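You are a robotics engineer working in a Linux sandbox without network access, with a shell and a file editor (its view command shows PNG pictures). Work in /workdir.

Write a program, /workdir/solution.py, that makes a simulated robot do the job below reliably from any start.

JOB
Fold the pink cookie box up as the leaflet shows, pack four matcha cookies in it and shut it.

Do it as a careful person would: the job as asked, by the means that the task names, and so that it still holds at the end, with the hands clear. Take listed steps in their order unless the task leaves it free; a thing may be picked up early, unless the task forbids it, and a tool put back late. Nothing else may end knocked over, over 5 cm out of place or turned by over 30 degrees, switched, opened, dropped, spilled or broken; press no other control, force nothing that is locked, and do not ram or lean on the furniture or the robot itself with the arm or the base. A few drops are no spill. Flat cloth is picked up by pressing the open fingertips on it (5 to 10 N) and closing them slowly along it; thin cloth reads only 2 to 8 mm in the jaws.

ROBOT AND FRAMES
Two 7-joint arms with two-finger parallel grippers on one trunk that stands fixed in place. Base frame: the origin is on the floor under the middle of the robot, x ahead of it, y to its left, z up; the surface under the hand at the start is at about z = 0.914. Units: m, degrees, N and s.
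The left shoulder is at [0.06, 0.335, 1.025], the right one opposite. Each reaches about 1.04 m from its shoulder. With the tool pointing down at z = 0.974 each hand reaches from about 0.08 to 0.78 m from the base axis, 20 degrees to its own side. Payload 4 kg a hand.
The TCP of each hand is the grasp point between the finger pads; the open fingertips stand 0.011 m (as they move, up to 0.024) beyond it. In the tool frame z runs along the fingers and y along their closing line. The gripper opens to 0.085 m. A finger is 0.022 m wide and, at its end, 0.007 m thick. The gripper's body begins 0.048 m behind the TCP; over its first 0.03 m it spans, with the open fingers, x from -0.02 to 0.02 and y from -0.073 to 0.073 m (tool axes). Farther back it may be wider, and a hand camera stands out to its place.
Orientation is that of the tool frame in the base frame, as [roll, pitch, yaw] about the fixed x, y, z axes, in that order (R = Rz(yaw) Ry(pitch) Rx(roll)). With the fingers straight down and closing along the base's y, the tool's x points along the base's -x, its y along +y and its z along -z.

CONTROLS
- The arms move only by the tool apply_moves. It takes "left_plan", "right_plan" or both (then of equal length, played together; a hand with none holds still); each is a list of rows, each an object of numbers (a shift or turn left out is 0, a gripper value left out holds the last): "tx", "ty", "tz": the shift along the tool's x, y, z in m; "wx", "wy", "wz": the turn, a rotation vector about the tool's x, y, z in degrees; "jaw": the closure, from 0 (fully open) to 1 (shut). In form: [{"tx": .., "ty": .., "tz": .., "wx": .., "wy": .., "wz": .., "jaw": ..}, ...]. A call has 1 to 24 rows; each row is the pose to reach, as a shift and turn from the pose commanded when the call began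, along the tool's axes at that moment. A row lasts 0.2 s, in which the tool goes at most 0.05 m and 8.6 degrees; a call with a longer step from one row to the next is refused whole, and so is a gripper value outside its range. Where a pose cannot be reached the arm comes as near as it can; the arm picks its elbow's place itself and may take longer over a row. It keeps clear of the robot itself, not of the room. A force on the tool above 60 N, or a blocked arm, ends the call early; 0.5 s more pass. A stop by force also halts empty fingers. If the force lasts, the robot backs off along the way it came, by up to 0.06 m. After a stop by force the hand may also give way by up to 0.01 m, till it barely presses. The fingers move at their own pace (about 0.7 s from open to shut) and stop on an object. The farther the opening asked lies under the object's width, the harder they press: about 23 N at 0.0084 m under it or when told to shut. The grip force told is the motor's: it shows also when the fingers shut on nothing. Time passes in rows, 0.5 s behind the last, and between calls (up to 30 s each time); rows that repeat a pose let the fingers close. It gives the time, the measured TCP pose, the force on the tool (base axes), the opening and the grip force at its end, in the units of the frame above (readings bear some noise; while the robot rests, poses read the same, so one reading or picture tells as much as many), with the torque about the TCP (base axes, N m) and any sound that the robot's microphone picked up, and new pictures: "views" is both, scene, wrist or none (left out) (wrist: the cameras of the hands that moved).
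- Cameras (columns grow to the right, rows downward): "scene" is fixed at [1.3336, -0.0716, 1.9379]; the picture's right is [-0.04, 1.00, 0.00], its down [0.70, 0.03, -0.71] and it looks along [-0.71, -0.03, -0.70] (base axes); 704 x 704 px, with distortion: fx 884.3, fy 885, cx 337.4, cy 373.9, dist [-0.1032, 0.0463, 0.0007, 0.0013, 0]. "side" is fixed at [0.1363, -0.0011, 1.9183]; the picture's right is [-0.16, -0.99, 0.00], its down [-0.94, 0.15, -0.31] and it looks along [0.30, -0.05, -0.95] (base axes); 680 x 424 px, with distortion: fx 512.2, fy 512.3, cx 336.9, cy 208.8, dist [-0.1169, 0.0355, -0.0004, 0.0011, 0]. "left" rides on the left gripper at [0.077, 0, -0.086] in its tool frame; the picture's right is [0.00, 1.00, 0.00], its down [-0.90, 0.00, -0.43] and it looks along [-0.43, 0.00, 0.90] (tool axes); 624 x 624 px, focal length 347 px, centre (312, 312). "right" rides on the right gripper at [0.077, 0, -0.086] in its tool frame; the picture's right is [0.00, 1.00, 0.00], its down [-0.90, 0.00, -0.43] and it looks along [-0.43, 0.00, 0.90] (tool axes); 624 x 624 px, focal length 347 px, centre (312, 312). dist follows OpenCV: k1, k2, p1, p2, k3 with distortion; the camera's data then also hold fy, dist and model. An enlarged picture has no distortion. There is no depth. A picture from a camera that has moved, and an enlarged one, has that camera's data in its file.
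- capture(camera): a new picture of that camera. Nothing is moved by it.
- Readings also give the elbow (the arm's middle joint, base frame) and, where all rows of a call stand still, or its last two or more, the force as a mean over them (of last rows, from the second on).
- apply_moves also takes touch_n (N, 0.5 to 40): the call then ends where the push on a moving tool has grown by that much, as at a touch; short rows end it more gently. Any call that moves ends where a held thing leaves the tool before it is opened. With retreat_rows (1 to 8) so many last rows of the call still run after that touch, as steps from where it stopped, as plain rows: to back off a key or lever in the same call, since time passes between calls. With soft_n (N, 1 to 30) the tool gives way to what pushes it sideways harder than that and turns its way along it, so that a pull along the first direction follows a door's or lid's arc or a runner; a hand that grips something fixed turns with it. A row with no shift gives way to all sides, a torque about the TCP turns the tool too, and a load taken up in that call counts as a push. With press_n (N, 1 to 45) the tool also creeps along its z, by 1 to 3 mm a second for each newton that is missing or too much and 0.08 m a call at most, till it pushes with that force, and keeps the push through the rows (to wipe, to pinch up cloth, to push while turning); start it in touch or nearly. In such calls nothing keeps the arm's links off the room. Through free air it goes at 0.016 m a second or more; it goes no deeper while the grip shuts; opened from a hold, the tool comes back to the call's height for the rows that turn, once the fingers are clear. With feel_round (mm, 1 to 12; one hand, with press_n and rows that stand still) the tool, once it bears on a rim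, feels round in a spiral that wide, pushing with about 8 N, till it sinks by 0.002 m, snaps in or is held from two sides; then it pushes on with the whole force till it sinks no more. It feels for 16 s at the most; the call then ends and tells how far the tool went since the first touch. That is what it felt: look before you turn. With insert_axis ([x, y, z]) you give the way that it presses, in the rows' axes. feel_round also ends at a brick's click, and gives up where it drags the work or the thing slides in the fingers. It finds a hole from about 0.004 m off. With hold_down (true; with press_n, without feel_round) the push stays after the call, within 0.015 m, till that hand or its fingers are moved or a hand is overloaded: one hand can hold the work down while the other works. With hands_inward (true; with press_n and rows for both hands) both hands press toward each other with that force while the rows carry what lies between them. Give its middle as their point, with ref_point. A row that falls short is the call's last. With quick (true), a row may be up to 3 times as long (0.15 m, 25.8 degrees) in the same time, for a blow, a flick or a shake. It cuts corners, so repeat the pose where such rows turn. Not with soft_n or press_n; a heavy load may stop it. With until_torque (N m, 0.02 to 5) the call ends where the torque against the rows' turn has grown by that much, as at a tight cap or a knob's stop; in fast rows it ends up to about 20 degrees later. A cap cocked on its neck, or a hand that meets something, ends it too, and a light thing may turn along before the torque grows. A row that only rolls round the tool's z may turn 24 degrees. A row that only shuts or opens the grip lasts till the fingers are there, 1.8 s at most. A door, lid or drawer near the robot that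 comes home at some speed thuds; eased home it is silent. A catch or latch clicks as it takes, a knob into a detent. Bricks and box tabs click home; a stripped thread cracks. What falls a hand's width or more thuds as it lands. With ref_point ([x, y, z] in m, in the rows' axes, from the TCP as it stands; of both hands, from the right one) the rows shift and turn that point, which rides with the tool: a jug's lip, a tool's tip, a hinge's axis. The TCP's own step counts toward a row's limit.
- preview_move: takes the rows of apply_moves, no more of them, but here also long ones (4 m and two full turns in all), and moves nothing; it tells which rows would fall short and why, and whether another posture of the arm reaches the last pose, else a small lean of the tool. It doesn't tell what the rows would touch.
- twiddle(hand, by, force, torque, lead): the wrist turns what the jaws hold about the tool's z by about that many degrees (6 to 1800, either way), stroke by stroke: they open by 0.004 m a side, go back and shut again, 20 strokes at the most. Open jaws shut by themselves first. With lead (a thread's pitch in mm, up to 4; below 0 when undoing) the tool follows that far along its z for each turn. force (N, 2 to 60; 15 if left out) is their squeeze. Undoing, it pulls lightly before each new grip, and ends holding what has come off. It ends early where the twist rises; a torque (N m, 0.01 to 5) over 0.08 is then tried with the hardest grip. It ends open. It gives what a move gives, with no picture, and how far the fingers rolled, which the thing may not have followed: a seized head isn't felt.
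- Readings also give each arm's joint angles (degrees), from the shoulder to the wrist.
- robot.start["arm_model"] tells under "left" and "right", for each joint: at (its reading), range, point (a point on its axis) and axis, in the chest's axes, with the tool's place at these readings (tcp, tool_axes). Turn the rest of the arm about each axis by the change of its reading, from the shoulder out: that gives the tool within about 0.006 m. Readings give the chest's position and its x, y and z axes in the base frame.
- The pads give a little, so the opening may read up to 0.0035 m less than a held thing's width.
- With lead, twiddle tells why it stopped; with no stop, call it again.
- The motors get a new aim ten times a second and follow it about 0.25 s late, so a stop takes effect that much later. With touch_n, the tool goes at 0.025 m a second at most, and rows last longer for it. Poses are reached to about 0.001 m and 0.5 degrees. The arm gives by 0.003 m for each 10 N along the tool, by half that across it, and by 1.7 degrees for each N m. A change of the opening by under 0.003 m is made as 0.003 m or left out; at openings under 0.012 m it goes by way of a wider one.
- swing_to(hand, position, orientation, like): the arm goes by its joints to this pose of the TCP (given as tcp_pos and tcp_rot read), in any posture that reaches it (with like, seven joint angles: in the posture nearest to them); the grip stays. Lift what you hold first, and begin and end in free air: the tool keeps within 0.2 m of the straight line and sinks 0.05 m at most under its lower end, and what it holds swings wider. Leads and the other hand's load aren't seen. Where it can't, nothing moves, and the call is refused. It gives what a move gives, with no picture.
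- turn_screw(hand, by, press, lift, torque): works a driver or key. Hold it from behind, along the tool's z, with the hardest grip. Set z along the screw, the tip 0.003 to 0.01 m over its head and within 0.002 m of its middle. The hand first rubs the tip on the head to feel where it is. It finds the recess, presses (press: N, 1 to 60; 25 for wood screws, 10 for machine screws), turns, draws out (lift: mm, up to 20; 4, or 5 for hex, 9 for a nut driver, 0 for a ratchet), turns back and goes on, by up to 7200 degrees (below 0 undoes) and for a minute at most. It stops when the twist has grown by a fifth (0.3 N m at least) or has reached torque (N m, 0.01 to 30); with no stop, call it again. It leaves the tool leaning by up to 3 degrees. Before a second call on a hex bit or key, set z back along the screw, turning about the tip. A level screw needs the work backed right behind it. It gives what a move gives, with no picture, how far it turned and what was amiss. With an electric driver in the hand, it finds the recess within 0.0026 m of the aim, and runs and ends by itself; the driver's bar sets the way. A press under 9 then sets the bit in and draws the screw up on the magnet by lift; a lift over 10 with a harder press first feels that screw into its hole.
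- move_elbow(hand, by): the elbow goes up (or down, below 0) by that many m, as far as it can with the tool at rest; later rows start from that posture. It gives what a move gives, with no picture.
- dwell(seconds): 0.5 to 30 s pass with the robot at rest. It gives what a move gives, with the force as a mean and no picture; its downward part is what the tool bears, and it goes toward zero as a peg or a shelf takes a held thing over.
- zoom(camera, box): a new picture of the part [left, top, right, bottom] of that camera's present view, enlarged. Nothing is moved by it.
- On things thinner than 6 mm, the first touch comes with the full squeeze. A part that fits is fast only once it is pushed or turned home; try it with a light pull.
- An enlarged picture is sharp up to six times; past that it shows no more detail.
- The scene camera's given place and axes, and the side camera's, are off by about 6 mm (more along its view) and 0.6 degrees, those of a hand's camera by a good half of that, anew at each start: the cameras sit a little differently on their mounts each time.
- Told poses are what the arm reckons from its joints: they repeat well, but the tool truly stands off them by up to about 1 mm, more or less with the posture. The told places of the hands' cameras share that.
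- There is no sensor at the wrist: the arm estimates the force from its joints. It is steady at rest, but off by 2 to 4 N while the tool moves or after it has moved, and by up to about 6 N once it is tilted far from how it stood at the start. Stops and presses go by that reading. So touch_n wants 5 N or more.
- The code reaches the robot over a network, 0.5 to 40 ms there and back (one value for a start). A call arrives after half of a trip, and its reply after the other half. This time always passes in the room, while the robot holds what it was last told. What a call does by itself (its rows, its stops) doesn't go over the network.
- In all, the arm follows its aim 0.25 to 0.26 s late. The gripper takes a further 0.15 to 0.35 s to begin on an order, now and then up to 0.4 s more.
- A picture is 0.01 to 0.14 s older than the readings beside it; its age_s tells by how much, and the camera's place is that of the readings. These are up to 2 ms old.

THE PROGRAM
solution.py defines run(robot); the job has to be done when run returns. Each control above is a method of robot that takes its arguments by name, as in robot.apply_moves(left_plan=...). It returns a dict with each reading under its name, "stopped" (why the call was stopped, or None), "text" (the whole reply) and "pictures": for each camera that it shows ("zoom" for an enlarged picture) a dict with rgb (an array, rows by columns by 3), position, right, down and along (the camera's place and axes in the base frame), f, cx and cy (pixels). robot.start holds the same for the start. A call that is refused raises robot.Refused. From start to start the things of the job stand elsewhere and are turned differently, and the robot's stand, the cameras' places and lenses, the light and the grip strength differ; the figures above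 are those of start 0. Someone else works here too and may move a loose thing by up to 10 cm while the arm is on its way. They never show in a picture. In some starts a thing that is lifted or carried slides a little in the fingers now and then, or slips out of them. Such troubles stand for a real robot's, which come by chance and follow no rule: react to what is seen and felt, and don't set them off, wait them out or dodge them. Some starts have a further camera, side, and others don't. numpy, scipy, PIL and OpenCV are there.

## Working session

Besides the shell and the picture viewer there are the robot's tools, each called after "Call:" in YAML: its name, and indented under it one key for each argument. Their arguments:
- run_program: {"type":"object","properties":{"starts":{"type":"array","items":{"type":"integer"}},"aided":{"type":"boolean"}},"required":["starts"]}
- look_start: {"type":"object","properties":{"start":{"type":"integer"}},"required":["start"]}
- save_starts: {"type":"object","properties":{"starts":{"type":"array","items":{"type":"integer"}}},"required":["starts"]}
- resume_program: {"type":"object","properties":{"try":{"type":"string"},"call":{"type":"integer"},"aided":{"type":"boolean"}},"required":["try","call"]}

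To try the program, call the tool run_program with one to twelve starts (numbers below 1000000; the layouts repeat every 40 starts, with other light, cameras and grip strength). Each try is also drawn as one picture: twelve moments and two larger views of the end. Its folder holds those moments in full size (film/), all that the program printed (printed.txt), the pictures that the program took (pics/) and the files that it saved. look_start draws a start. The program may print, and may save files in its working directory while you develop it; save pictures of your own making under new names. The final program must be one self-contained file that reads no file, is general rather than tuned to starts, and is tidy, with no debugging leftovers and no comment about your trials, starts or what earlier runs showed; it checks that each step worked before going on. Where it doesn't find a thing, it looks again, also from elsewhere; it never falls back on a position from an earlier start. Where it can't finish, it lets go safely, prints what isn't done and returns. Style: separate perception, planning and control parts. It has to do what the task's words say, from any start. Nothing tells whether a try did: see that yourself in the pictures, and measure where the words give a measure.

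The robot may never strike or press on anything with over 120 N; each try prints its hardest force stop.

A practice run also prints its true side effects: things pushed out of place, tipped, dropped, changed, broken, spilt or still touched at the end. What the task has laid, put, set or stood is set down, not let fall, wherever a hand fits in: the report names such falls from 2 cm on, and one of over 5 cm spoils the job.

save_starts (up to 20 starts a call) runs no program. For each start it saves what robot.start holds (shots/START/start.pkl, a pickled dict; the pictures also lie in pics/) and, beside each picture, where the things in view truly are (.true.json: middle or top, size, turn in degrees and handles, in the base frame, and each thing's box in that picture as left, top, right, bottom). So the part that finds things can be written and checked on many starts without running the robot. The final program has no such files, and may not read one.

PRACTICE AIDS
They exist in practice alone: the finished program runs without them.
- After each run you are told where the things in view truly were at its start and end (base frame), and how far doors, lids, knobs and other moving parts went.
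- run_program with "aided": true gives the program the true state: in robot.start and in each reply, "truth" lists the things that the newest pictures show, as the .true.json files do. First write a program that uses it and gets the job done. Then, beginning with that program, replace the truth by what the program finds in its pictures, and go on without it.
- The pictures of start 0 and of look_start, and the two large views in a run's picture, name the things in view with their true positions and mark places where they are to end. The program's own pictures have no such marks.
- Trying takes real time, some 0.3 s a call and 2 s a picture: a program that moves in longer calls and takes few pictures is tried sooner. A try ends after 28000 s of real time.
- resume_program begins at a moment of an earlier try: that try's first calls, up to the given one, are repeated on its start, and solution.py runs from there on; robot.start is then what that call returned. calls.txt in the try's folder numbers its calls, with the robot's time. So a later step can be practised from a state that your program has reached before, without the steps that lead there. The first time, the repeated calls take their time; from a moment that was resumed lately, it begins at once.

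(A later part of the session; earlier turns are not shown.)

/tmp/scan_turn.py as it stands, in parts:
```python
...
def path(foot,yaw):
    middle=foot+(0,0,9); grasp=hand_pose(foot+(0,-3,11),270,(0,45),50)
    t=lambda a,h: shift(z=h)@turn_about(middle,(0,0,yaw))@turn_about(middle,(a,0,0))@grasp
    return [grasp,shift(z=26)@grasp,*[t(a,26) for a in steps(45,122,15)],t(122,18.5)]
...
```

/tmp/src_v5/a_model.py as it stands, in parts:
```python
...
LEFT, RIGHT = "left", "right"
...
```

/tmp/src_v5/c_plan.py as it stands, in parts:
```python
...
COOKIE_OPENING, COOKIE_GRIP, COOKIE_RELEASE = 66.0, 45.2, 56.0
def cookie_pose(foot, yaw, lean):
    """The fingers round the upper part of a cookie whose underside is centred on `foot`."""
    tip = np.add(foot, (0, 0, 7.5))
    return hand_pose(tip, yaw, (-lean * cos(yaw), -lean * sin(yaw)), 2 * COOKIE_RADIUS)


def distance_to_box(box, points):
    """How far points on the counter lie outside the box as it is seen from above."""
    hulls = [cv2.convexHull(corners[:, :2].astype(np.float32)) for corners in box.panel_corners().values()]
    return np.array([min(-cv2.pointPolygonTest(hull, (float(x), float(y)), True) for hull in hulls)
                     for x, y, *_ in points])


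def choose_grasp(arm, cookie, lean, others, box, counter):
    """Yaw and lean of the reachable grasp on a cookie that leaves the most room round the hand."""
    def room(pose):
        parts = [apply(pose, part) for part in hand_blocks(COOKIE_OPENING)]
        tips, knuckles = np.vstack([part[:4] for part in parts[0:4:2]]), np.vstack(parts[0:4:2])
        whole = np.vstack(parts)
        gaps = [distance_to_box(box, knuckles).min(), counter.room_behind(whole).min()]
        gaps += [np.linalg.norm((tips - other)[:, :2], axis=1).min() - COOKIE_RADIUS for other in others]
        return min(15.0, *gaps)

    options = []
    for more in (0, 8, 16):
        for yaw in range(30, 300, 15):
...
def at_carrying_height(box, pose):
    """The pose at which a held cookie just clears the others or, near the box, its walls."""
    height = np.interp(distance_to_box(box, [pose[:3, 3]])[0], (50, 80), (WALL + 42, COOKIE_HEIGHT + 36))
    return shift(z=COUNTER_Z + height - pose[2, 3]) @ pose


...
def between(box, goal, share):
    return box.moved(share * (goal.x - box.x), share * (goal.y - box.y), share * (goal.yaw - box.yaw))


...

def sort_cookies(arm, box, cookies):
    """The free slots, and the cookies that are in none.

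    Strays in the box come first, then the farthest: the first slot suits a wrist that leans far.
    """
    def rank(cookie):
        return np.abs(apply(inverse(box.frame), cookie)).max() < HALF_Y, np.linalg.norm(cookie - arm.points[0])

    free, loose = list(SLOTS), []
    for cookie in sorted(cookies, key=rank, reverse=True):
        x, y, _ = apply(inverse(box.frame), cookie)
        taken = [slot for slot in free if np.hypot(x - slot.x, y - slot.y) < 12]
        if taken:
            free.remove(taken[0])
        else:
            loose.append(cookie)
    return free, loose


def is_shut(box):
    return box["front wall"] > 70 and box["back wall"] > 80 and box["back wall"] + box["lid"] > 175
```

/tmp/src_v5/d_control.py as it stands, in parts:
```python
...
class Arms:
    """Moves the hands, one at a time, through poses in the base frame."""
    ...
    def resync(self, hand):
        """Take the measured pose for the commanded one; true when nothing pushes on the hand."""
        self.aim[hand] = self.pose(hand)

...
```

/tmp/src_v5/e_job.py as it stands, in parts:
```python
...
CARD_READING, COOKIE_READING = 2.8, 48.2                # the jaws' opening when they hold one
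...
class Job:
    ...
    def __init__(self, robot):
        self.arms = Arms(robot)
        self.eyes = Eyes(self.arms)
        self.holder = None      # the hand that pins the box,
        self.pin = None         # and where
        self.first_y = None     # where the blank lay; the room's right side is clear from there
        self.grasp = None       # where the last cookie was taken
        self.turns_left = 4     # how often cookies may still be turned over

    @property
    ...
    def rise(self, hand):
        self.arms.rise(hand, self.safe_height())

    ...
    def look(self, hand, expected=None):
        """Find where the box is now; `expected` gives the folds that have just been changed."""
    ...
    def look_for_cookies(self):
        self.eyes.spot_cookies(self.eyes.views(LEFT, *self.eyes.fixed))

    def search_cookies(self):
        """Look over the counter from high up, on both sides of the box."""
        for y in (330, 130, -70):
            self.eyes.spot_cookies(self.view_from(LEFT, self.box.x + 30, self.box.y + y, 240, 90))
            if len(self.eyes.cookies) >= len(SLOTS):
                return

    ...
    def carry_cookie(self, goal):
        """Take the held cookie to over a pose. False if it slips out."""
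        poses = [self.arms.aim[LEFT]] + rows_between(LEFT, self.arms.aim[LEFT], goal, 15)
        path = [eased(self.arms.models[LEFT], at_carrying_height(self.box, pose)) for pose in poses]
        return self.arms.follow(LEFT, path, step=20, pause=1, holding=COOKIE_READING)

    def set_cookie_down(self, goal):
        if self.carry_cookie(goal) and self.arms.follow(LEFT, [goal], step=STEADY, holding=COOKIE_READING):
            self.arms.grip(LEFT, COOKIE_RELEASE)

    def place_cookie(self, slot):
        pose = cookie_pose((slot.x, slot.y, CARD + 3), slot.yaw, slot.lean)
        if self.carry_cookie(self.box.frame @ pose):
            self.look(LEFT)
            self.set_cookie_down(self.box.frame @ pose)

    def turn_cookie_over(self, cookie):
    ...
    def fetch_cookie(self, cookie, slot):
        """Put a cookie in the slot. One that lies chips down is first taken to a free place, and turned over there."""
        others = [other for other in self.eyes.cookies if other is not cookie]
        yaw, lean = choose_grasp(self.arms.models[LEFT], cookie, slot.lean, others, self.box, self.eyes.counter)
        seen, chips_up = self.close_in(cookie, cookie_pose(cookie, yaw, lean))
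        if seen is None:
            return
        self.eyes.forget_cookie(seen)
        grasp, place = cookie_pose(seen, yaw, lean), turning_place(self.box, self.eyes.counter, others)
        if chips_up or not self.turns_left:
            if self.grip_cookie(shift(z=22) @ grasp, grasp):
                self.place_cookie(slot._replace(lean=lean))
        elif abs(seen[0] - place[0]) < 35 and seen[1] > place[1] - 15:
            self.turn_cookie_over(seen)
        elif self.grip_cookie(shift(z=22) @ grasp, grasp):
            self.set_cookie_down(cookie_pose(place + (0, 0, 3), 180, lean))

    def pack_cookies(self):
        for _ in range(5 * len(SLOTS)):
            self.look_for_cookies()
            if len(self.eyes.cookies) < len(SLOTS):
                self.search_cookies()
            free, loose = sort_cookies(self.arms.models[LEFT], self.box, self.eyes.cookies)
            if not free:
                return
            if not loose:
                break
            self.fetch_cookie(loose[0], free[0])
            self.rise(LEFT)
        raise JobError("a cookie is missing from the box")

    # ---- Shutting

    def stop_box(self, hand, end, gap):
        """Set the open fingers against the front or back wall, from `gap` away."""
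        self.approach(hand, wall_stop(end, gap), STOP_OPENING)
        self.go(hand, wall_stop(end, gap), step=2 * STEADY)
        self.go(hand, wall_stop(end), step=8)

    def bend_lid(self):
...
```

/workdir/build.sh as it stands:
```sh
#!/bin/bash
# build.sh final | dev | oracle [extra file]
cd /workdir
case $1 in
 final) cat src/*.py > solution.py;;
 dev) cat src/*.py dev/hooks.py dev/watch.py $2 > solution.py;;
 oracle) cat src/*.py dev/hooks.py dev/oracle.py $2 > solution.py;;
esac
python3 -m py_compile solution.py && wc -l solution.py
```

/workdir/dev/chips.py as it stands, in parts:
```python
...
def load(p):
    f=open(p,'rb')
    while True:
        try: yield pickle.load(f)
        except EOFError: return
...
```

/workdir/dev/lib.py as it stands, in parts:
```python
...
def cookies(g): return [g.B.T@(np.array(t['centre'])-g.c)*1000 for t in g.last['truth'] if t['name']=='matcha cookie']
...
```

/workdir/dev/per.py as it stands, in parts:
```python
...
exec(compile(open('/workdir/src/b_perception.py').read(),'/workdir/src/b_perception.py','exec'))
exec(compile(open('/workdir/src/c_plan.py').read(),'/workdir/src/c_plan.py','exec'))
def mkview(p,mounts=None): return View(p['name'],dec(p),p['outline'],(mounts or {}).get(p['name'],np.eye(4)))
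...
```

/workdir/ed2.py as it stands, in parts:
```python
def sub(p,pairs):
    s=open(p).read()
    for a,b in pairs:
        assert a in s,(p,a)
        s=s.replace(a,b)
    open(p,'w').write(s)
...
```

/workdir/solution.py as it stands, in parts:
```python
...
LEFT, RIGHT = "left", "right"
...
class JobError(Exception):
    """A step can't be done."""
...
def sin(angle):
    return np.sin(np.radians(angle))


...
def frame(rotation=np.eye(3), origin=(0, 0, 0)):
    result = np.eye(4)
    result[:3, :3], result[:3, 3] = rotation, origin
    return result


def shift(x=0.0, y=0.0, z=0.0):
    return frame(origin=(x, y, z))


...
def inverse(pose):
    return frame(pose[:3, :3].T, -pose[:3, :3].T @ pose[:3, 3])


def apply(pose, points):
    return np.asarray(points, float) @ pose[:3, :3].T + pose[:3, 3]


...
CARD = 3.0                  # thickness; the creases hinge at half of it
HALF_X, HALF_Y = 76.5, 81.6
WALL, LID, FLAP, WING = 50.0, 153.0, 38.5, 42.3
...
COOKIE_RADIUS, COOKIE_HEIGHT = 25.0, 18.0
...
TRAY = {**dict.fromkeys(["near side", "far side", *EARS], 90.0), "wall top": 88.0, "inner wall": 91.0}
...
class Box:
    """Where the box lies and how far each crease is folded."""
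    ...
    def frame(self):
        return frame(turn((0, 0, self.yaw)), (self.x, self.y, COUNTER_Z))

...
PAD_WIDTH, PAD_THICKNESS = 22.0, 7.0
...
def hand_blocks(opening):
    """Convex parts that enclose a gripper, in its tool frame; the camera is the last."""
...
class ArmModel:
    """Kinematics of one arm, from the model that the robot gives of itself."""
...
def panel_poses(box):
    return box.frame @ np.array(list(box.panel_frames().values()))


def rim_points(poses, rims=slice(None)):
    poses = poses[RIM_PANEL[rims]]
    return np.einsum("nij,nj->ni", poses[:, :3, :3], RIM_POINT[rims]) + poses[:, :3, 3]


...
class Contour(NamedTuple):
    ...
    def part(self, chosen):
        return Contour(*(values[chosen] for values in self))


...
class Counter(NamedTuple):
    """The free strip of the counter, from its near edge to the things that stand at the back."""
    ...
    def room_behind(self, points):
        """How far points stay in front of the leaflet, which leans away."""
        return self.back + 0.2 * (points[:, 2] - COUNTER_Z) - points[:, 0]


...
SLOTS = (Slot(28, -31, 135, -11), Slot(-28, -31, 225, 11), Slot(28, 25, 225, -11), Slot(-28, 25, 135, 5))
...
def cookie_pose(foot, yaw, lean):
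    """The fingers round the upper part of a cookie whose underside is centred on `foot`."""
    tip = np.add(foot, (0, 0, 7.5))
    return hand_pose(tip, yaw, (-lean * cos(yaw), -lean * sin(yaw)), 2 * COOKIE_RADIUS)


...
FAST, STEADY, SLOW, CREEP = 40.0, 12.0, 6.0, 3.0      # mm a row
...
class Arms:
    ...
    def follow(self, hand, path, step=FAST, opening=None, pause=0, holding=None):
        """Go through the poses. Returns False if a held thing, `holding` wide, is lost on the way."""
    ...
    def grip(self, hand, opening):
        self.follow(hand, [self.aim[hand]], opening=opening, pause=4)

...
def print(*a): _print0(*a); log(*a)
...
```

```bash
cd /workdir && cat ed2.py && cat resume.py && ./build.sh final && cat > /tmp/t1.py <<'E'
import sys; sys.path.insert(0,'/workdir')
from solution import *
box=Box(480,-100,0,{**TRAY,'front wall':90,'back wall':40,'flap':55,'near wing':96,'far wing':96})
def room_from_box(box,pose,opening):
    rims=apply(inverse(pose),rim_points(panel_poses(box)))
    return min((rims@p[:,:3].T+p[:,3]).max(axis=1).min() for p in (ConvexHull(part).equations for part in hand_blocks(opening)))
for s in SLOTS:
    print(s,[(d,round(room_from_box(box,box.frame@shift(z=d)@cookie_pose((s.x,s.y,CARD+3),s.yaw,s.lean),56),1),round(room_from_box(box,box.frame@shift(z=d-3)@cookie_pose((s.x,s.y,CARD+3),s.yaw,s.lean),66),1)) for d in (0,-2,-4)])
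E
python3 /tmp/t1.py
```

```text
def sub(p,pairs):
    s=open(p).read()
    for a,b in pairs:
        assert a in s,(p,a)
        s=s.replace(a,b)
    open(p,'w').write(s)
def between(p,a,b,new):
    s=open(p).read(); i=s.index(a); j=s.index(b,i) if b else len(s)
    open(p,'w').write(s[:i]+new+s[j:])
import sys,glob,pickle,subprocess,numpy as np
# resume.py run time holder(l/r/-) [pin] <<code
d=sorted(glob.glob('runs/%s*'%sys.argv[1]),key=len)[0]; t0=float(sys.argv[2]); holder=sys.argv[3]; code=sys.stdin.read()
calls=[l.split() for l in open(d+'/calls.txt')]; call=max(int(c[0]) for c in calls if float(c[1])<=t0+.05)
L=[];f=open(d+'/looks.pkl','rb')
while True:
    try: L.append(pickle.load(f))
    except EOFError: break
L=[x for x in L if x['t']<=t0+.05]
box=[x['result'] for x in L if x['result']][-1]; box={k:(float(v) if k in 'x y yaw'.split() else {a:float(b) for a,b in v.items()} if k=='folds' else v) for k,v in box.items()}
st=[x['extra'] for x in L if isinstance(x['extra'],dict) and 'mounts' in x['extra']][-1]
n=int(d.split('start')[1])%40
am=[x['extra'] for x in L if x['kind']=='model']; am=am[-1] if am else pickle.load(open('shots/%d/start.pkl'%n,'rb'))['arm_model']
first_y=[x['result'] for x in L if x['result']][0]['y']
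pin=eval(sys.argv[4]) if len(sys.argv)>4 else (0,45,24)
open('dev/extra.py','w').write('''
def run(robot):
    robot.start.setdefault('arm_model', %r); robot.start['pictures'] = dict.fromkeys(%r)
    job = Job(robot); e = job.eyes; e.box = Box(**%r); e.cookies = [np.array(c) for c in %r]; e.counter = Counter(*%r); job.holder = %r
    job.first_y = %r; job.pin = %r; e.mounts = {k: np.array(v) for k, v in %r.items()}; e.fixed = %r; A = job.arms
    record('model', e, [], None, robot.start['arm_model']); record('state', e, [], None, state(e))
    try:
%s
    except JobError as error: log('JobError', error)
'''%(am,list(st['mounts']),box,[c.tolist() for c in st['cookies']],tuple(map(float,st['counter'])),{'l':'left','r':'right'}.get(holder),float(first_y),pin,{k:v.tolist() for k,v in st['mounts'].items()},st.get('fixed',['scene']),'\n'.join('        '+l for l in code.strip('\n').split('\n'))))
subprocess.run(['./build.sh','dev','dev/extra.py']); print(d.split('/')[1],call,calls[call-1])
1843 solution.py
Slot(x=28, y=-31, yaw=135, lean=-11) [(0, np.float64(5.3), np.float64(2.3)), (-2, np.float64(4.7), np.float64(2.6)), (-4, np.float64(3.4), np.float64(1.9))]
Slot(x=-28, y=-31, yaw=225, lean=11) [(0, np.float64(5.3), np.float64(2.3)), (-2, np.float64(4.7), np.float64(2.6)), (-4, np.float64(3.4), np.float64(1.9))]
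Slot(x=28, y=25, yaw=225, lean=-11) [(0, np.float64(5.8), np.float64(3.0)), (-2, np.float64(3.8), np.float64(2.6)), (-4, np.float64(2.5), np.float64(1.3))]
Slot(x=-28, y=25, yaw=135, lean=5) [(0, np.float64(2.5), np.float64(0.8)), (-2, np.float64(2.2), np.float64(-0.1)), (-4, np.float64(0.6), np.float64(-0.9))]
```

```bash
cd /workdir && python3 - <<'E'
from ed2 import *
sub('src/c_plan.py',[
('''    """The fingers round the upper part of a cookie whose underside is centred on `foot`."""
    tip = np.add(foot, (0, 0, 7.5))
''','''    """The fingers round a cookie whose underside is centred on `foot`."""
    tip = np.add(foot, (0, 0, max(5.5, 2.5 + PAD_WIDTH / 2 * sin(abs(lean)))))
'''),
('''        parts = [apply(pose, part) for part in hand_blocks(COOKIE_OPENING)]
        tips, knuckles = np.vstack([part[:4] for part in parts[0:4:2]]), np.vstack(parts[0:4:2])
        whole = np.vstack(parts)
        gaps = [distance_to_box(box, knuckles).min(), counter.room_behind(whole).min()]
        gaps += [np.linalg.norm((tips - other)[:, :2], axis=1).min() - COOKIE_RADIUS for other in others]
        return min(15.0, *gaps)

    options = []
''','''        card = apply(inverse(pose), rims)
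        gaps = [(card @ planes[:, :3].T + planes[:, 3]).max(axis=1).min() for planes in faces]
        gaps += [np.linalg.norm((apply(pose, tips) - other)[:, :2], axis=1).min() - COOKIE_RADIUS for other in others]
        return min(15.0, counter.room_behind(apply(pose, np.vstack(parts))).min(), *gaps)

    parts = hand_blocks(COOKIE_OPENING)
    tips, faces = np.vstack([part[:4] for part in parts[0:4:2]]), [ConvexHull(part).equations for part in parts]
    rims = np.vstack([rim_points(panel_poses(box)) - (0, 0, way_down) for way_down in (0, 20, 40)])
    options = []
'''),
('(WALL + 42, COOKIE_HEIGHT + 36)','(WALL + 40, COOKIE_HEIGHT + 34)'),
])
between('src/c_plan.py','def sort_cookies','def is_shut','''def slot_distance(box, slot, cookie):
    return np.linalg.norm(apply(inverse(box.frame), cookie)[:2] - (slot.x, slot.y))


def next_to_pack(arm, box, cookies, free):
    """Which of the loose cookies goes next, and into which of the free slots.

    Strays in the box come first, then the farthest: the first slot suits a wrist that leans far.
    """
    for cookie in cookies:
        if np.abs(apply(inverse(box.frame), cookie)).max() < HALF_Y:
            return cookie, min(free, key=lambda slot: slot_distance(box, slot, cookie))
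    return max(cookies, key=lambda cookie: np.linalg.norm(cookie - arm.points[0])), free[0]


''')
sub('src/e_job.py',[
('''        self.turns_left = 4     # how often cookies may still be turned over
''','''        self.filled = []        # the slots in which a cookie has been set down
        self.turns_left = 4     # how often cookies may still be turned over
'''),
('''        if self.carry_cookie(goal) and self.arms.follow(LEFT, [goal], step=STEADY, holding=COOKIE_READING):
            self.arms.grip(LEFT, COOKIE_RELEASE)

    def place_cookie(self, slot):
        pose = cookie_pose((slot.x, slot.y, CARD + 3), slot.yaw, slot.lean)
        if self.carry_cookie(self.box.frame @ pose):
            self.look(LEFT)
            self.set_cookie_down(self.box.frame @ pose)
''','''        """False if the cookie slips out before it is down."""
        held = self.carry_cookie(goal) and self.arms.follow(LEFT, [goal], step=STEADY, holding=COOKIE_READING)
        if held:
            self.arms.grip(LEFT, COOKIE_RELEASE)
        return held

    def place_cookie(self, slot, lean):
        pose = cookie_pose((slot.x, slot.y, CARD + 3), slot.yaw, lean)
        if self.carry_cookie(self.box.frame @ pose):
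            self.look(LEFT)
            if self.set_cookie_down(self.box.frame @ pose):
                self.filled.append(slot)
'''),
('self.place_cookie(slot._replace(lean=lean))','self.place_cookie(slot, lean)'),
])
between('src/e_job.py','    def pack_cookies','    # ---- Shutting','''    def take_stock(self):
        """The free slots and the loose cookies. One that fell into the box is loose: it may lie askew."""
        def lies_in(slot, cookie):
            return slot_distance(self.box, slot, cookie) < 12

        self.look_for_cookies()
        if len(self.eyes.cookies) < len(SLOTS):
            self.search_cookies()
        self.filled = [slot for slot in self.filled if any(lies_in(slot, cookie) for cookie in self.eyes.cookies)]
        return ([slot for slot in SLOTS if slot not in self.filled],
                [cookie for cookie in self.eyes.cookies if not any(lies_in(slot, cookie) for slot in self.filled)])

    def pack_cookies(self):
        for _ in range(5 * len(SLOTS)):
            free, loose = self.take_stock()
            if not free:
                return
            if not loose:
                break
            self.fetch_cookie(*next_to_pack(self.arms.models[LEFT], self.box, loose, free))
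            self.rise(LEFT)
        raise JobError("a cookie is missing from the box")

''')
E
./build.sh final && cat > /tmp/t2.py <<'E'
import sys,time,pickle; sys.path.insert(0,'/workdir')
from solution import *
start=pickle.load(open('/workdir/shots/0/start.pkl','rb'))
arm=ArmModel(start,LEFT)
for bx,by in ((375,-120),(480,-100),(548,-110),(460,20)):
  box=Box(bx,by,0,{**TRAY,'front wall':90,'back wall':40,'flap':55,'near wing':96,'far wing':96})
  out=[]
  for i,s in enumerate(SLOTS):
    P=lambda s,dx=0,dy=0: apply(box.frame,(s.x+dx,s.y+dy,3))
    t=time.process_time()
    out.append([choose_grasp(arm,P(s,*d),s.lean,[P(o) for o in SLOTS[:i]],box,Counter(bx-95,bx+280)) for d in ((0,0),(np.sign(s.x)*18,0),(0,np.sign(s.y)*18))])
  print([[(a,int(b)) for a,b in o] for o in out],(time.process_time()-t)/3)
E
python3 /tmp/t2.py
```

```text
1854 solution.py
[[(150, -11), (90, -11), (180, -11)], [(210, 11), (270, 11), (180, 11)], [(225, -11), (90, -11), (240, -11)], [(135, 5), (90, 5), (120, 5)]] 0.23474405666666667
[[(150, -11), (90, -11), (180, -11)], [(210, 11), (270, 11), (180, 11)], [(225, -11), (90, -11), (240, -11)], [(135, 5), (90, 5), (120, 5)]] 0.23785098533333335
[[(150, -11), (150, -11), (180, -11)], [(225, 11), (270, 11), (30, 11)], [(225, -11), (90, -11), (240, -11)], [(135, 5), (90, 5), (120, 5)]] 0.2545313249999997
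[[(150, -11), (90, -11), (180, -11)], [(210, 11), (270, 11), (180, 11)], [(225, -11), (90, -11), (240, -11)], [(135, 5), (90, 5), (120, 5)]] 0.2327484026666665
```

```bash
cd /workdir && cat > dev/inject.py <<'E'

FAULTS = {(445,-122): [('push_over', 2), ('tuck_lid', 4)],
          (653,-160): [('slide', 1), ('place_cookie', 2)],
          (612,-110): [('fold_ear', 16), ('bend_lid', 13)],
          (518,-110): [('roll_front_wall', 12), ('lower_tray', 4)],
          (512,-203): [('fold_back_wall', 34), ('take_over_lid', 3)],
          (480,-193): [('fold_flap_and_wings', 34), ('press_lid', 2)],
          (527,-97): [('survey', 9), ('latch_front_wall', 2), ('level_ears', 4)]}
_note1 = Arms._note; _counts = {}
def _note(self, reply):
    _note1(self, reply)
    base = [t for t in self.robot.start['truth'] if t['name'] == 'pink cookie box'][0]['centre']
    faults = [v for k, v in FAULTS.items() if abs(k[0] - base[0] * 1000) < 3 and abs(k[1] - base[1] * 1000) < 3]
    f = sys._getframe(); names = set()
    while f: names.add(f.f_code.co_name); f = f.f_back
    for name, n in faults[0] if faults else []:
        if name in names:
            _counts[name] = _counts.get(name, 0) + 1
            if _counts[name] == n:
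                for h in (LEFT, RIGHT):
                    if name != 'x' and np.linalg.norm(self.pose(h)[:3, 3] - self.aim[h][:3, 3]) > 4: self.resync(h)
                raise JobError('INJECTED in %s at %.0f' % (name, reply['time_s']))
Arms._note = _note
E
./build.sh dev dev/inject.py; grep -c . runs/063_start0/trace.txt; python3 - <<'E'
T=[eval(l) for l in open('/workdir/runs/063_start0/trace.txt')]
import itertools
print(' | '.join('%s x%d'%(k,len(list(g))) for k,g in itertools.groupby(w.split('/')[-1] for t,w,_ in T))[-2600:])
E
```

```text
1966 solution.py
347
survey x1 | park x5 | survey x1 | park x3 | view_from x5 | park x1 | view_from x9 | park x4 | approach x3 | hold x2 | approach x4 | fold_by_edge x4 | pick_up_edge x3 | rise x1 | fold_by_edge x4 | push_over x3 | rise x1 | let_go x1 | rise x1 | park x4 | approach x4 | pinch x2 | slide x1 | unpinch x2 | rise x1 | park x3 | approach x4 | hold x2 | approach x1 | fold_by_edge x2 | pick_up_edge x3 | rise x1 | fold_by_edge x2 | push_over x3 | rise x1 | approach x1 | fold_ear x4 | rise x1 | approach x1 | fold_ear x4 | rise x1 | approach x1 | hold x2 | let_go x1 | rise x1 | approach x3 | fold_ear x4 | rise x1 | approach x1 | fold_ear x4 | rise x1 | approach x3 | level_ears x3 | rise x1 | approach x1 | fold_by_edge x2 | pick_up_edge x4 | approach x4 | roll_front_wall x18 | rise x1 | latch_front_wall x3 | rise x1 | let_go x1 | rise x1 | park x3 | approach x5 | pinch x2 | slide x1 | unpinch x2 | rise x1 | park x3 | approach x4 | hold x2 | approach x3 | fold_back_wall x6 | rise x1 | let_go x1 | rise x1 | park x2 | approach x1 | hold x2 | approach x2 | fold_by_edge x2 | pick_up_edge x3 | rise x1 | fold_by_edge x2 | push_over x3 | rise x1 | approach x1 | fold_by_edge x2 | pick_up_edge x3 | rise x1 | fold_by_edge x2 | push_over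 x3 | rise x1 | approach x1 | fold_by_edge x2 | pick_up_edge x3 | rise x1 | fold_by_edge x2 | push_over x3 | rise x1 | let_go x1 | rise x1 | park x4 | approach x2 | lower_tray x3 | rise x1 | park x2 | close_in x4 | grip_cookie x2 | carry_cookie x2 | set_cookie_down x2 | rise x1 | close_in x5 | grip_cookie x2 | carry_cookie x2 | set_cookie_down x2 | rise x1 | close_in x5 | grip_cookie x2 | carry_cookie x2 | set_cookie_down x2 | rise x1 | close_in x3 | grip_cookie x2 | carry_cookie x2 | set_cookie_down x2 | rise x1 | approach x3 | stop_box x2 | approach x4 | bend_lid x6 | take_over_lid x6 | tuck_lid x8 | rise x1 | press_lid x4 | shut_lid x1 | park x2 | shut_lid x1 | park x4
```

```bash
cd /workdir && sed -i "s/('fold_ear', 16)/('fold_ear', 23)/; s/('fold_back_wall', 34)/('fold_back_wall', 32)/; s/('fold_flap_and_wings', 34)/('fold_flap_and_wings', 32)/" dev/inject.py && ./build.sh dev dev/inject.py
```

```text
1966 solution.py
```

Call:
run_program:
  starts: [51,56,7,43,50,80,81,82,84,85,86,88]
  aided: true

```text
start 51: the program ran to its end; ended at 779 s after 523 calls; force stops 0; side effects: none; picture: runs/064_start51/film.png
truly, at the start (base frame, m): pink cookie box middle [0.479, -0.003, 0.915], turned 169.0 degrees; matcha cookie middle [0.526, 0.222, 0.923], turned 50.0 degrees; pink cookie box inside top [0.478, -0.004, 0.917], turned 169.0 degrees; matcha cookie middle [0.566, 0.301, 0.923], turned 102.0 degrees; matcha cookie middle [0.375, 0.224, 0.923], turned -1.0 degrees; matcha cookie middle [0.428, 0.315, 0.923], turned -115.0 degrees; pink cookie box left side middle [0.579, -0.022, 0.915], turned to -0.0 degrees (shut 90.0, open 0.0); pink cookie box left back ear middle [0.558, -0.126, 0.915], turned to 0.0 degrees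 (shut 90.0, open 0.0); pink cookie box back wall middle [0.459, -0.108, 0.915], turned to -0.0 degrees (shut 90.0, open 0.0); pink cookie box left front ear middle [0.599, 0.084, 0.915], turned to -0.0 degrees (shut 90.0, open 0.0); pink cookie box front wall middle [0.499, 0.102, 0.915], turned to -0.0 degrees (shut 90.0, open 0.0); pink cookie box wall top middle [0.504, 0.13, 0.915], turned to -0.0 degrees (shut 90.0, open 0.0); pink cookie box right side middle [0.379, 0.016, 0.915], turned to -0.0 degrees (shut 90.0, open 0.0); box leaflet middle [0.757, 0.08, 1.038], turned -91.0 degrees; pink cookie box right back ear middle [0.359, -0.088, 0.915], turned to 0.0 degrees (shut 90.0, open 0.0); pink cookie box inner wall middle [0.509, 0.157, 0.915], turned to 0.0 degrees (shut 90.0, open 0.0)
truly, at the end (base frame, m): pink cookie box middle [0.461, 0.019, 0.915], turned -180.0 degrees; white rose middle [0.702, 0.586, 0.93], turned -103.0 degrees; pink cookie box back wall middle [0.462, -0.064, 0.941], turned to 87.5 degrees (shut 90.0, open 0.0); pink cookie box wall top middle [0.461, 0.097, 0.965], turned to 92.4 degrees (shut 90.0, open 0.0); pink cookie box front wall middle [0.461, 0.101, 0.941], turned to 89.4 degrees (shut 90.0, open 0.0); white rose middle [0.726, 0.622, 0.942], turned -143.0 degrees; pink cookie box inner wall middle [0.461, 0.093, 0.941], turned to 86.8 degrees (shut 90.0, open 0.0); pink cookie box left back ear middle [0.51, -0.06, 0.941], turned to 89.4 degrees (shut 90.0, open 0.0); pink cookie box lid flap middle [0.461, 0.089, 0.944], turned to 86.8 degrees (shut 90.0, open 0.0); white rose middle [0.719, 0.549, 0.93], turned -99.0 degrees; pink cookie box left front ear middle [0.509, 0.097, 0.941], turned to 89.6 degrees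 (shut 90.0, open 0.0); pink cookie box right lid wing middle [0.392, 0.015, 0.946], turned to 96.9 degrees (shut 90.0, open 0.0); pink cookie box lid middle [0.461, 0.012, 0.965], turned to 92.9 degrees (shut 90.0, open 0.0); pink cookie box right side middle [0.385, 0.019, 0.941], turned to 89.7 degrees (shut 90.0, open 0.0); white rose middle [0.744, 0.573, 0.93], turned -96.0 degrees; white rose middle [0.762, 0.619, 0.943], turned -64.0 degrees
truly, parts that move: pink cookie box left side turns from 90 (shut) to 0 (open) degrees: -0 at the start, -0 to 146.1 on the way, 89.5 at the end; pink cookie box left back ear turns from 90 (shut) to 0 (open) degrees: 0 at the start, -27.9 to 158.2 on the way, 89.4 at the end; pink cookie box back wall turns from 90 (shut) to 0 (open) degrees: -0 at the start, -0.1 to 90.5 on the way, 87.5 at the end; pink cookie box left front ear turns from 90 (shut) to 0 (open) degrees: -0 at the start, -27.9 to 151.1 on the way, 89.6 at the end; pink cookie box front wall turns from 90 (shut) to 0 (open) degrees: -0 at the start, -0 to 90.6 on the way, 89.4 at the end; pink cookie box wall top turns from 90 (shut) to 0 (open) degrees: -0 at the start, -0 to 98.1 on the way, 92.4 at the end; pink cookie box right side turns from 90 (shut) to 0 (open) degrees: -0 at the start, -0 to 145.3 on the way, 89.7 at the end; pink cookie box right back ear turns from 90 (shut) to 0 (open) degrees: 0 at the start, -25.6 to 158.2 on the way, 90.7 at the end
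The box is folded, packed with four cookies and shut.

start 56: the program ran to its end; ended at 804 s after 530 calls; force stops 0; side effects: none; picture: runs/064_start56/film.png
truly, at the start (base frame, m): pink cookie box middle [0.53, -0.106, 0.915], turned 160.0 degrees; matcha cookie middle [0.543, 0.199, 0.923], turned -11.0 degrees; pink cookie box inside top [0.53, -0.108, 0.917], turned 160.0 degrees; matcha cookie middle [0.621, 0.165, 0.923], turned 54.0 degrees; matcha cookie middle [0.705, 0.22, 0.923], turned 100.0 degrees; matcha cookie middle [0.463, 0.116, 0.923], turned -63.0 degrees; pink cookie box right back ear middle [0.399, -0.171, 0.915], turned to 0.0 degrees (shut 90.0, open 0.0); pink cookie box right side middle [0.435, -0.071, 0.915], turned to -0.0 degrees (shut 90.0, open 0.0); pink cookie box back wall middle [0.494, -0.206, 0.915], turned to -0.0 degrees (shut 90.0, open 0.0); pink cookie box right lid wing middle [0.372, -0.274, 0.915], turned to 0.0 degrees (shut 90.0, open 0.0); pink cookie box lid middle [0.459, -0.302, 0.915], turned to -0.0 degrees (shut 90.0, open 0.0); pink cookie box right front ear middle [0.472, 0.03, 0.915], turned to -0.0 degrees (shut 90.0, open 0.0); pink cookie box left back ear middle [0.589, -0.241, 0.915], turned to 0.0 degrees (shut 90.0, open 0.0); pink cookie box left side middle [0.626, -0.141, 0.915], turned to -0.0 degrees (shut 90.0, open 0.0); pink cookie box front wall middle [0.567, -0.006, 0.915], turned to -0.0 degrees (shut 90.0, open 0.0); pink cookie box wall top middle [0.577, 0.021, 0.915], turned to -0.0 degrees (shut 90.0, open 0.0)
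truly, at the end (base frame, m): pink cookie box middle [0.501, -0.083, 0.915], turned -180.0 degrees; pink cookie box inside top [0.501, -0.084, 0.917], turned -180.0 degrees; pink cookie box back wall middle [0.501, -0.165, 0.941], turned to 87.6 degrees (shut 90.0, open 0.0); pink cookie box right lid wing middle [0.431, -0.087, 0.945], turned to 97.0 degrees (shut 90.0, open 0.0); pink cookie box right side middle [0.424, -0.083, 0.941], turned to 89.6 degrees (shut 90.0, open 0.0); pink cookie box left back ear middle [0.55, -0.161, 0.941], turned to 89.5 degrees (shut 90.0, open 0.0); pink cookie box lid middle [0.501, -0.09, 0.964], turned to 93.4 degrees (shut 90.0, open 0.0); pink cookie box left lid wing middle [0.571, -0.086, 0.945], turned to 95.1 degrees (shut 90.0, open 0.0); pink cookie box left side middle [0.578, -0.082, 0.941], turned to 89.4 degrees (shut 90.0, open 0.0); pink cookie box wall top middle [0.5, -0.004, 0.966], turned to 86.9 degrees (shut 90.0, open 0.0); pink cookie box lid flap middle [0.5, -0.012, 0.942], turned to 86.3 degrees (shut 90.0, open 0.0)
truly, parts that move: pink cookie box right back ear turns from 90 (shut) to 0 (open) degrees: 0 at the start, -25.4 to 156.4 on the way, 90.1 at the end; pink cookie box right side turns from 90 (shut) to 0 (open) degrees: -0 at the start, -0 to 145.3 on the way, 89.6 at the end; pink cookie box back wall turns from 90 (shut) to 0 (open) degrees: -0 at the start, -0.2 to 90.5 on the way, 87.6 at the end; pink cookie box right lid wing turns from 90 (shut) to 0 (open) degrees: 0 at the start, 0 to 166.7 on the way, 97 at the end; pink cookie box lid turns from 90 (shut) to 0 (open) degrees: -0 at the start, -0.3 to 93.4 on the way, 93.4 at the end; pink cookie box right front ear turns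 from 90 (shut) to 0 (open) degrees: -0 at the start, -25.5 to 150.2 on the way, 89.6 at the end; pink cookie box left back ear turns from 90 (shut) to 0 (open) degrees: 0 at the start, -24.8 to 157.3 on the way, 89.5 at the end; pink cookie box left side turns from 90 (shut) to 0 (open) degrees: -0 at the start, -0 to 145 on the way, 89.4 at the end
The box is folded, packed with four cookies and shut.

start 7: the program ran to its end; ended at 792 s after 535 calls; force stops 0; side effects: none; picture: runs/064_start7/film.png
truly, at the start (base frame, m): pink cookie box middle [0.417, -0.109, 0.915], turned -162.0 degrees; matcha cookie middle [0.406, 0.169, 0.923], turned -36.0 degrees; pink cookie box inside top [0.418, -0.111, 0.917], turned -162.0 degrees; matcha cookie middle [0.491, 0.114, 0.923], turned 20.0 degrees; matcha cookie middle [0.453, 0.269, 0.923], turned -60.0 degrees; matcha cookie middle [0.598, 0.188, 0.923], turned 128.0 degrees; pink cookie box inner wall middle [0.367, 0.046, 0.915], turned to 0.0 degrees (shut 90.0, open 0.0); pink cookie box right side middle [0.32, -0.14, 0.915], turned to -0.0 degrees (shut 90.0, open 0.0); pink cookie box wall top middle [0.376, 0.02, 0.915], turned to -0.0 degrees (shut 90.0, open 0.0); pink cookie box right front ear middle [0.288, -0.038, 0.915], turned to -0.0 degrees (shut 90.0, open 0.0); pink cookie box front wall middle [0.384, -0.007, 0.915], turned to -0.0 degrees (shut 90.0, open 0.0); pink cookie box left front ear middle [0.481, 0.024, 0.915], turned to -0.0 degrees (shut 90.0, open 0.0); pink cookie box right back ear middle [0.353, -0.241, 0.915], turned to 0.0 degrees (shut 90.0, open 0.0); pink cookie box back wall middle [0.45, -0.211, 0.915], turned to -0.0 degrees (shut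 90.0, open 0.0); pink cookie box left side middle [0.514, -0.078, 0.915], turned to -0.0 degrees (shut 90.0, open 0.0); white rose middle [0.702, 0.536, 0.93], turned -103.0 degrees
truly, at the end (base frame, m): pink cookie box middle [0.458, -0.086, 0.915], turned -180.0 degrees; pink cookie box back wall middle [0.459, -0.168, 0.941], turned to 87.6 degrees (shut 90.0, open 0.0); pink cookie box left back ear middle [0.507, -0.164, 0.941], turned to 89.4 degrees (shut 90.0, open 0.0); pink cookie box right lid wing middle [0.389, -0.09, 0.945], turned to 97.7 degrees (shut 90.0, open 0.0); pink cookie box lid middle [0.458, -0.093, 0.964], turned to 93.5 degrees (shut 90.0, open 0.0); pink cookie box right side middle [0.382, -0.086, 0.941], turned to 90.1 degrees (shut 90.0, open 0.0); white rose middle [0.702, 0.536, 0.93], turned -103.0 degrees; white rose middle [0.726, 0.572, 0.942], turned -143.0 degrees; pink cookie box left lid wing middle [0.529, -0.089, 0.945], turned to 94.6 degrees (shut 90.0, open 0.0); white rose middle [0.719, 0.499, 0.93], turned -99.0 degrees; pink cookie box left side middle [0.535, -0.085, 0.941], turned to 89.7 degrees (shut 90.0, open 0.0); pink cookie box wall top middle [0.458, -0.007, 0.966], turned to 83.1 degrees (shut 90.0, open 0.0); pink cookie box lid flap middle [0.458, -0.015, 0.942], turned to 86.2 degrees (shut 90.0, open 0.0); white rose middle [0.744, 0.523, 0.93], turned -96.0 degrees; pink cookie box inner wall middle [0.458, -0.011, 0.942], turned to 96.0 degrees (shut 90.0, open 0.0); white rose middle [0.762, 0.569, 0.943], turned -64.0 degrees
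truly, parts that move: pink cookie box inner wall turns from 90 (shut) to 0 (open) degrees: 0 at the start, 0 to 109.2 on the way, 96 at the end; pink cookie box right side turns from 90 (shut) to 0 (open) degrees: -0 at the start, -0 to 146.6 on the way, 90.1 at the end; pink cookie box wall top turns from 90 (shut) to 0 (open) degrees: -0 at the start, -0 to 98.4 on the way, 83.1 at the end; pink cookie box right front ear turns from 90 (shut) to 0 (open) degrees: -0 at the start, -27.9 to 147.7 on the way, 89.6 at the end; pink cookie box front wall turns from 90 (shut) to 0 (open) degrees: -0 at the start, -0 to 90.6 on the way, 89.5 at the end; pink cookie box left front ear turns from 90 (shut) to 0 (open) degrees: -0 at the start, -25.5 to 149.5 on the way, 89.6 at the end; pink cookie box right back ear turns from 90 (shut) to 0 (open) degrees: 0 at the start, -27.9 to 156.5 on the way, 90.1 at the end; pink cookie box back wall turns from 90 (shut) to 0 (open) degrees: -0 at the start, -0.2 to 90.5 on the way, 87.6 at the end
The box is folded, packed with four cookies and shut.

start 43: the program ran to its end; ended at 811 s after 532 calls; force stops 0; side effects: none; picture: runs/064_start43/film.png
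truly, at the start (base frame, m): pink cookie box middle [0.488, -0.047, 0.915], turned -173.0 degrees; matcha cookie middle [0.496, 0.172, 0.923], turned -20.0 degrees; pink cookie box inside top [0.488, -0.048, 0.917], turned -173.0 degrees; matcha cookie middle [0.576, 0.172, 0.923], turned 50.0 degrees; matcha cookie middle [0.621, 0.262, 0.923], turned 132.0 degrees; matcha cookie middle [0.476, 0.266, 0.923], turned -102.0 degrees; pink cookie box right side middle [0.387, -0.058, 0.915], turned to -0.0 degrees (shut 90.0, open 0.0); pink cookie box right back ear middle [0.399, -0.164, 0.915], turned to 0.0 degrees (shut 90.0, open 0.0); pink cookie box right front ear middle [0.374, 0.048, 0.915], turned to -0.0 degrees (shut 90.0, open 0.0); pink cookie box inner wall middle [0.469, 0.115, 0.915], turned to 0.0 degrees (shut 90.0, open 0.0); pink cookie box back wall middle [0.5, -0.153, 0.915], turned to -0.0 degrees (shut 90.0, open 0.0); pink cookie box wall top middle [0.472, 0.087, 0.915], turned to -0.0 degrees (shut 90.0, open 0.0); pink cookie box front wall middle [0.475, 0.059, 0.915], turned to -0.0 degrees (shut 90.0, open 0.0); pink cookie box right lid wing middle [0.421, -0.267, 0.915], turned to 0.0 degrees (shut 90.0, open 0.0); pink cookie box lid middle [0.511, -0.254, 0.915], turned to 0.0 degrees (shut 90.0, open 0.0); pink cookie box left side middle [0.589, -0.035, 0.915], turned to -0.0 degrees (shut 90.0, open 0.0)
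truly, at the end (base frame, m): pink cookie box middle [0.481, -0.023, 0.915], turned -180.0 degrees; pink cookie box back wall middle [0.482, -0.106, 0.941], turned to 87.5 degrees (shut 90.0, open 0.0); pink cookie box left back ear middle [0.53, -0.102, 0.941], turned to 89.6 degrees (shut 90.0, open 0.0); pink cookie box right lid wing middle [0.411, -0.028, 0.946], turned to 96.4 degrees (shut 90.0, open 0.0); pink cookie box right side middle [0.404, -0.024, 0.941], turned to 89.4 degrees (shut 90.0, open 0.0); pink cookie box lid middle [0.481, -0.03, 0.965], turned to 92.9 degrees (shut 90.0, open 0.0); white rose middle [0.752, 0.536, 0.93], turned -103.0 degrees; pink cookie box wall top middle [0.481, 0.055, 0.966], turned to 84.1 degrees (shut 90.0, open 0.0); pink cookie box front wall middle [0.481, 0.058, 0.941], turned to 89.5 degrees (shut 90.0, open 0.0); pink cookie box left lid wing middle [0.551, -0.027, 0.946], turned to 95.4 degrees (shut 90.0, open 0.0); white rose middle [0.776, 0.572, 0.942], turned -143.0 degrees; pink cookie box inner wall middle [0.481, 0.051, 0.941], turned to 95.0 degrees (shut 90.0, open 0.0); pink cookie box lid flap middle [0.481, 0.047, 0.944], turned to 86.8 degrees (shut 90.0, open 0.0); pink cookie box left side middle [0.558, -0.023, 0.941], turned to 89.3 degrees (shut 90.0, open 0.0); pink cookie box left front ear middle [0.528, 0.055, 0.941], turned to 89.6 degrees (shut 90.0, open 0.0)
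truly, parts that move: pink cookie box right side turns from 90 (shut) to 0 (open) degrees: -0 at the start, -0 to 145.6 on the way, 89.4 at the end; pink cookie box right back ear turns from 90 (shut) to 0 (open) degrees: 0 at the start, -26.4 to 150.9 on the way, 89.5 at the end; pink cookie box right front ear turns from 90 (shut) to 0 (open) degrees: -0 at the start, -26.5 to 147.7 on the way, 89.6 at the end; pink cookie box inner wall turns from 90 (shut) to 0 (open) degrees: 0 at the start, 0 to 110 on the way, 95 at the end; pink cookie box back wall turns from 90 (shut) to 0 (open) degrees: -0 at the start, -0.1 to 90.5 on the way, 87.5 at the end; pink cookie box wall top turns from 90 (shut) to 0 (open) degrees: -0 at the start, -0 to 98.3 on the way, 84.1 at the end; pink cookie box front wall turns from 90 (shut) to 0 (open) degrees: -0 at the start, -0 to 90.6 on the way, 89.5 at the end; pink cookie box right lid wing turns from 90 (shut) to 0 (open) degrees: 0 at the start, 0 to 165.6 on the way, 96.4 at the end
The box is folded, packed with four cookies and shut.

start 50: the program ran to its end; ended at 825 s after 541 calls; force stops 0; side effects: none; picture: runs/064_start50/film.png
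truly, at the start (base frame, m): pink cookie box middle [0.591, -0.133, 0.915], turned 148.0 degrees; matcha cookie middle [0.535, 0.091, 0.923], turned -3.0 degrees; pink cookie box inside top [0.59, -0.134, 0.917], turned 148.0 degrees; matcha cookie middle [0.752, 0.099, 0.923], turned 103.0 degrees; matcha cookie middle [0.516, 0.166, 0.923], turned -78.0 degrees; matcha cookie middle [0.643, 0.109, 0.923], turned 50.0 degrees; pink cookie box right back ear middle [0.448, -0.169, 0.915], turned to 0.0 degrees (shut 90.0, open 0.0); pink cookie box right side middle [0.504, -0.079, 0.915], turned to -0.0 degrees (shut 90.0, open 0.0); pink cookie box right lid wing middle [0.402, -0.264, 0.915], turned to 0.0 degrees (shut 90.0, open 0.0); pink cookie box back wall middle [0.534, -0.223, 0.915], turned to -0.0 degrees (shut 90.0, open 0.0); pink cookie box lid middle [0.481, -0.31, 0.915], turned to -0.0 degrees (shut 90.0, open 0.0); pink cookie box right front ear middle [0.561, 0.012, 0.915], turned to -0.0 degrees (shut 90.0, open 0.0); pink cookie box left back ear middle [0.621, -0.276, 0.915], turned to 0.0 degrees (shut 90.0, open 0.0); pink cookie box lid flap middle [0.43, -0.392, 0.915], turned to 0.0 degrees (shut 90.0, open 0.0); pink cookie box left lid wing middle [0.557, -0.36, 0.915], turned to 0.0 degrees (shut 90.0, open 0.0); pink cookie box front wall middle [0.647, -0.042, 0.915], turned to -0.0 degrees (shut 90.0, open 0.0)
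truly, at the end (base frame, m): pink cookie box middle [0.549, -0.107, 0.915], turned -179.0 degrees; pink cookie box inside top [0.549, -0.109, 0.917], turned -179.0 degrees; pink cookie box right back ear middle [0.502, -0.187, 0.941], turned to 89.4 degrees (shut 90.0, open 0.0); pink cookie box back wall middle [0.55, -0.19, 0.941], turned to 87.6 degrees (shut 90.0, open 0.0); pink cookie box right lid wing middle [0.479, -0.113, 0.945], turned to 97.6 degrees (shut 90.0, open 0.0); pink cookie box right side middle [0.472, -0.109, 0.941], turned to 89.9 degrees (shut 90.0, open 0.0); pink cookie box left back ear middle [0.599, -0.185, 0.941], turned to 89.4 degrees (shut 90.0, open 0.0); pink cookie box lid middle [0.549, -0.114, 0.964], turned to 93.4 degrees (shut 90.0, open 0.0)
truly, parts that move: pink cookie box right back ear turns from 90 (shut) to 0 (open) degrees: 0 at the start, -23.5 to 156.2 on the way, 89.4 at the end; pink cookie box right side turns from 90 (shut) to 0 (open) degrees: -0 at the start, -0 to 144.6 on the way, 89.9 at the end; pink cookie box right lid wing turns from 90 (shut) to 0 (open) degrees: 0 at the start, 0 to 167.9 on the way, 97.6 at the end; pink cookie box back wall turns from 90 (shut) to 0 (open) degrees: -0 at the start, -0.1 to 90.5 on the way, 87.6 at the end; pink cookie box lid turns from 90 (shut) to 0 (open) degrees: -0 at the start, -0.3 to 93.4 on the way, 93.4 at the end; pink cookie box right front ear turns from 90 (shut) to 0 (open) degrees: -0 at the start, -23.5 to 148.8 on the way, 89.6 at the end; pink cookie box left back ear turns from 90 (shut) to 0 (open) degrees: 0 at the start, -24.1 to 158.4 on the way, 89.4 at the end; pink cookie box lid flap turns from 90 (shut) to 0 (open) degrees: 0 at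 the start, 0 to 107.9 on the way, 86.3 at the end
The box is folded, packed with four cookies and shut.

start 80: the program ran to its end; ended at 934 s after 617 calls; force stops 0; side effects: none; picture: runs/064_start80/film.png
truly, at the start (base frame, m): pink cookie box middle [0.445, -0.122, 0.915], turned -153.0 degrees; matcha cookie middle [0.443, 0.211, 0.923], turned -16.0 degrees; pink cookie box inside top [0.446, -0.124, 0.917], turned -153.0 degrees; matcha cookie middle [0.627, 0.112, 0.923], turned 112.0 degrees; matcha cookie middle [0.365, 0.103, 0.923], turned -78.0 degrees; matcha cookie middle [0.538, 0.09, 0.923], turned 72.0 degrees; pink cookie box right side middle [0.354, -0.168, 0.915], turned to -0.0 degrees (shut 90.0, open 0.0); pink cookie box left side middle [0.536, -0.076, 0.915], turned to -0.0 degrees (shut 90.0, open 0.0); pink cookie box front wall middle [0.397, -0.027, 0.915], turned to -0.0 degrees (shut 90.0, open 0.0); pink cookie box back wall middle [0.493, -0.218, 0.915], turned to -0.0 degrees (shut 90.0, open 0.0); pink cookie box wall top middle [0.384, -0.002, 0.915], turned to -0.0 degrees (shut 90.0, open 0.0); pink cookie box right back ear middle [0.403, -0.263, 0.915], turned to 0.0 degrees (shut 90.0, open 0.0); pink cookie box right front ear middle [0.306, -0.072, 0.915], turned to -0.0 degrees (shut 90.0, open 0.0); pink cookie box left back ear middle [0.584, -0.171, 0.915], turned to 0.0 degrees (shut 90.0, open 0.0); pink cookie box left front ear middle [0.487, 0.019, 0.915], turned to -0.0 degrees (shut 90.0, open 0.0); pink cookie box inner wall middle [0.372, 0.023, 0.915], turned to 0.0 degrees (shut 90.0, open 0.0)
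truly, at the end (base frame, m): pink cookie box middle [0.456, -0.096, 0.915], turned 179.0 degrees; pink cookie box inside top [0.456, -0.098, 0.917], turned 179.0 degrees; pink cookie box back wall middle [0.455, -0.179, 0.941], turned to 87.6 degrees (shut 90.0, open 0.0); pink cookie box left back ear middle [0.504, -0.175, 0.941], turned to 89.4 degrees (shut 90.0, open 0.0); pink cookie box right lid wing middle [0.386, -0.099, 0.945], turned to 94.3 degrees (shut 90.0, open 0.0); pink cookie box lid middle [0.456, -0.103, 0.964], turned to 93.6 degrees (shut 90.0, open 0.0); pink cookie box right side middle [0.38, -0.095, 0.941], turned to 89.8 degrees (shut 90.0, open 0.0); white rose middle [0.702, 0.536, 0.93], turned -103.0 degrees; white rose middle [0.726, 0.572, 0.942], turned -143.0 degrees; pink cookie box left lid wing middle [0.527, -0.101, 0.945], turned to 93.4 degrees (shut 90.0, open 0.0); white rose middle [0.719, 0.499, 0.93], turned -99.0 degrees; pink cookie box left side middle [0.533, -0.097, 0.941], turned to 89.5 degrees (shut 90.0, open 0.0); pink cookie box wall top middle [0.457, -0.017, 0.965], turned to 92.0 degrees (shut 90.0, open 0.0); white rose middle [0.744, 0.523, 0.93], turned -96.0 degrees; pink cookie box lid flap middle [0.457, -0.026, 0.942], turned to 86.1 degrees (shut 90.0, open 0.0); pink cookie box inner wall middle [0.457, -0.021, 0.941], turned to 87.2 degrees (shut 90.0, open 0.0)
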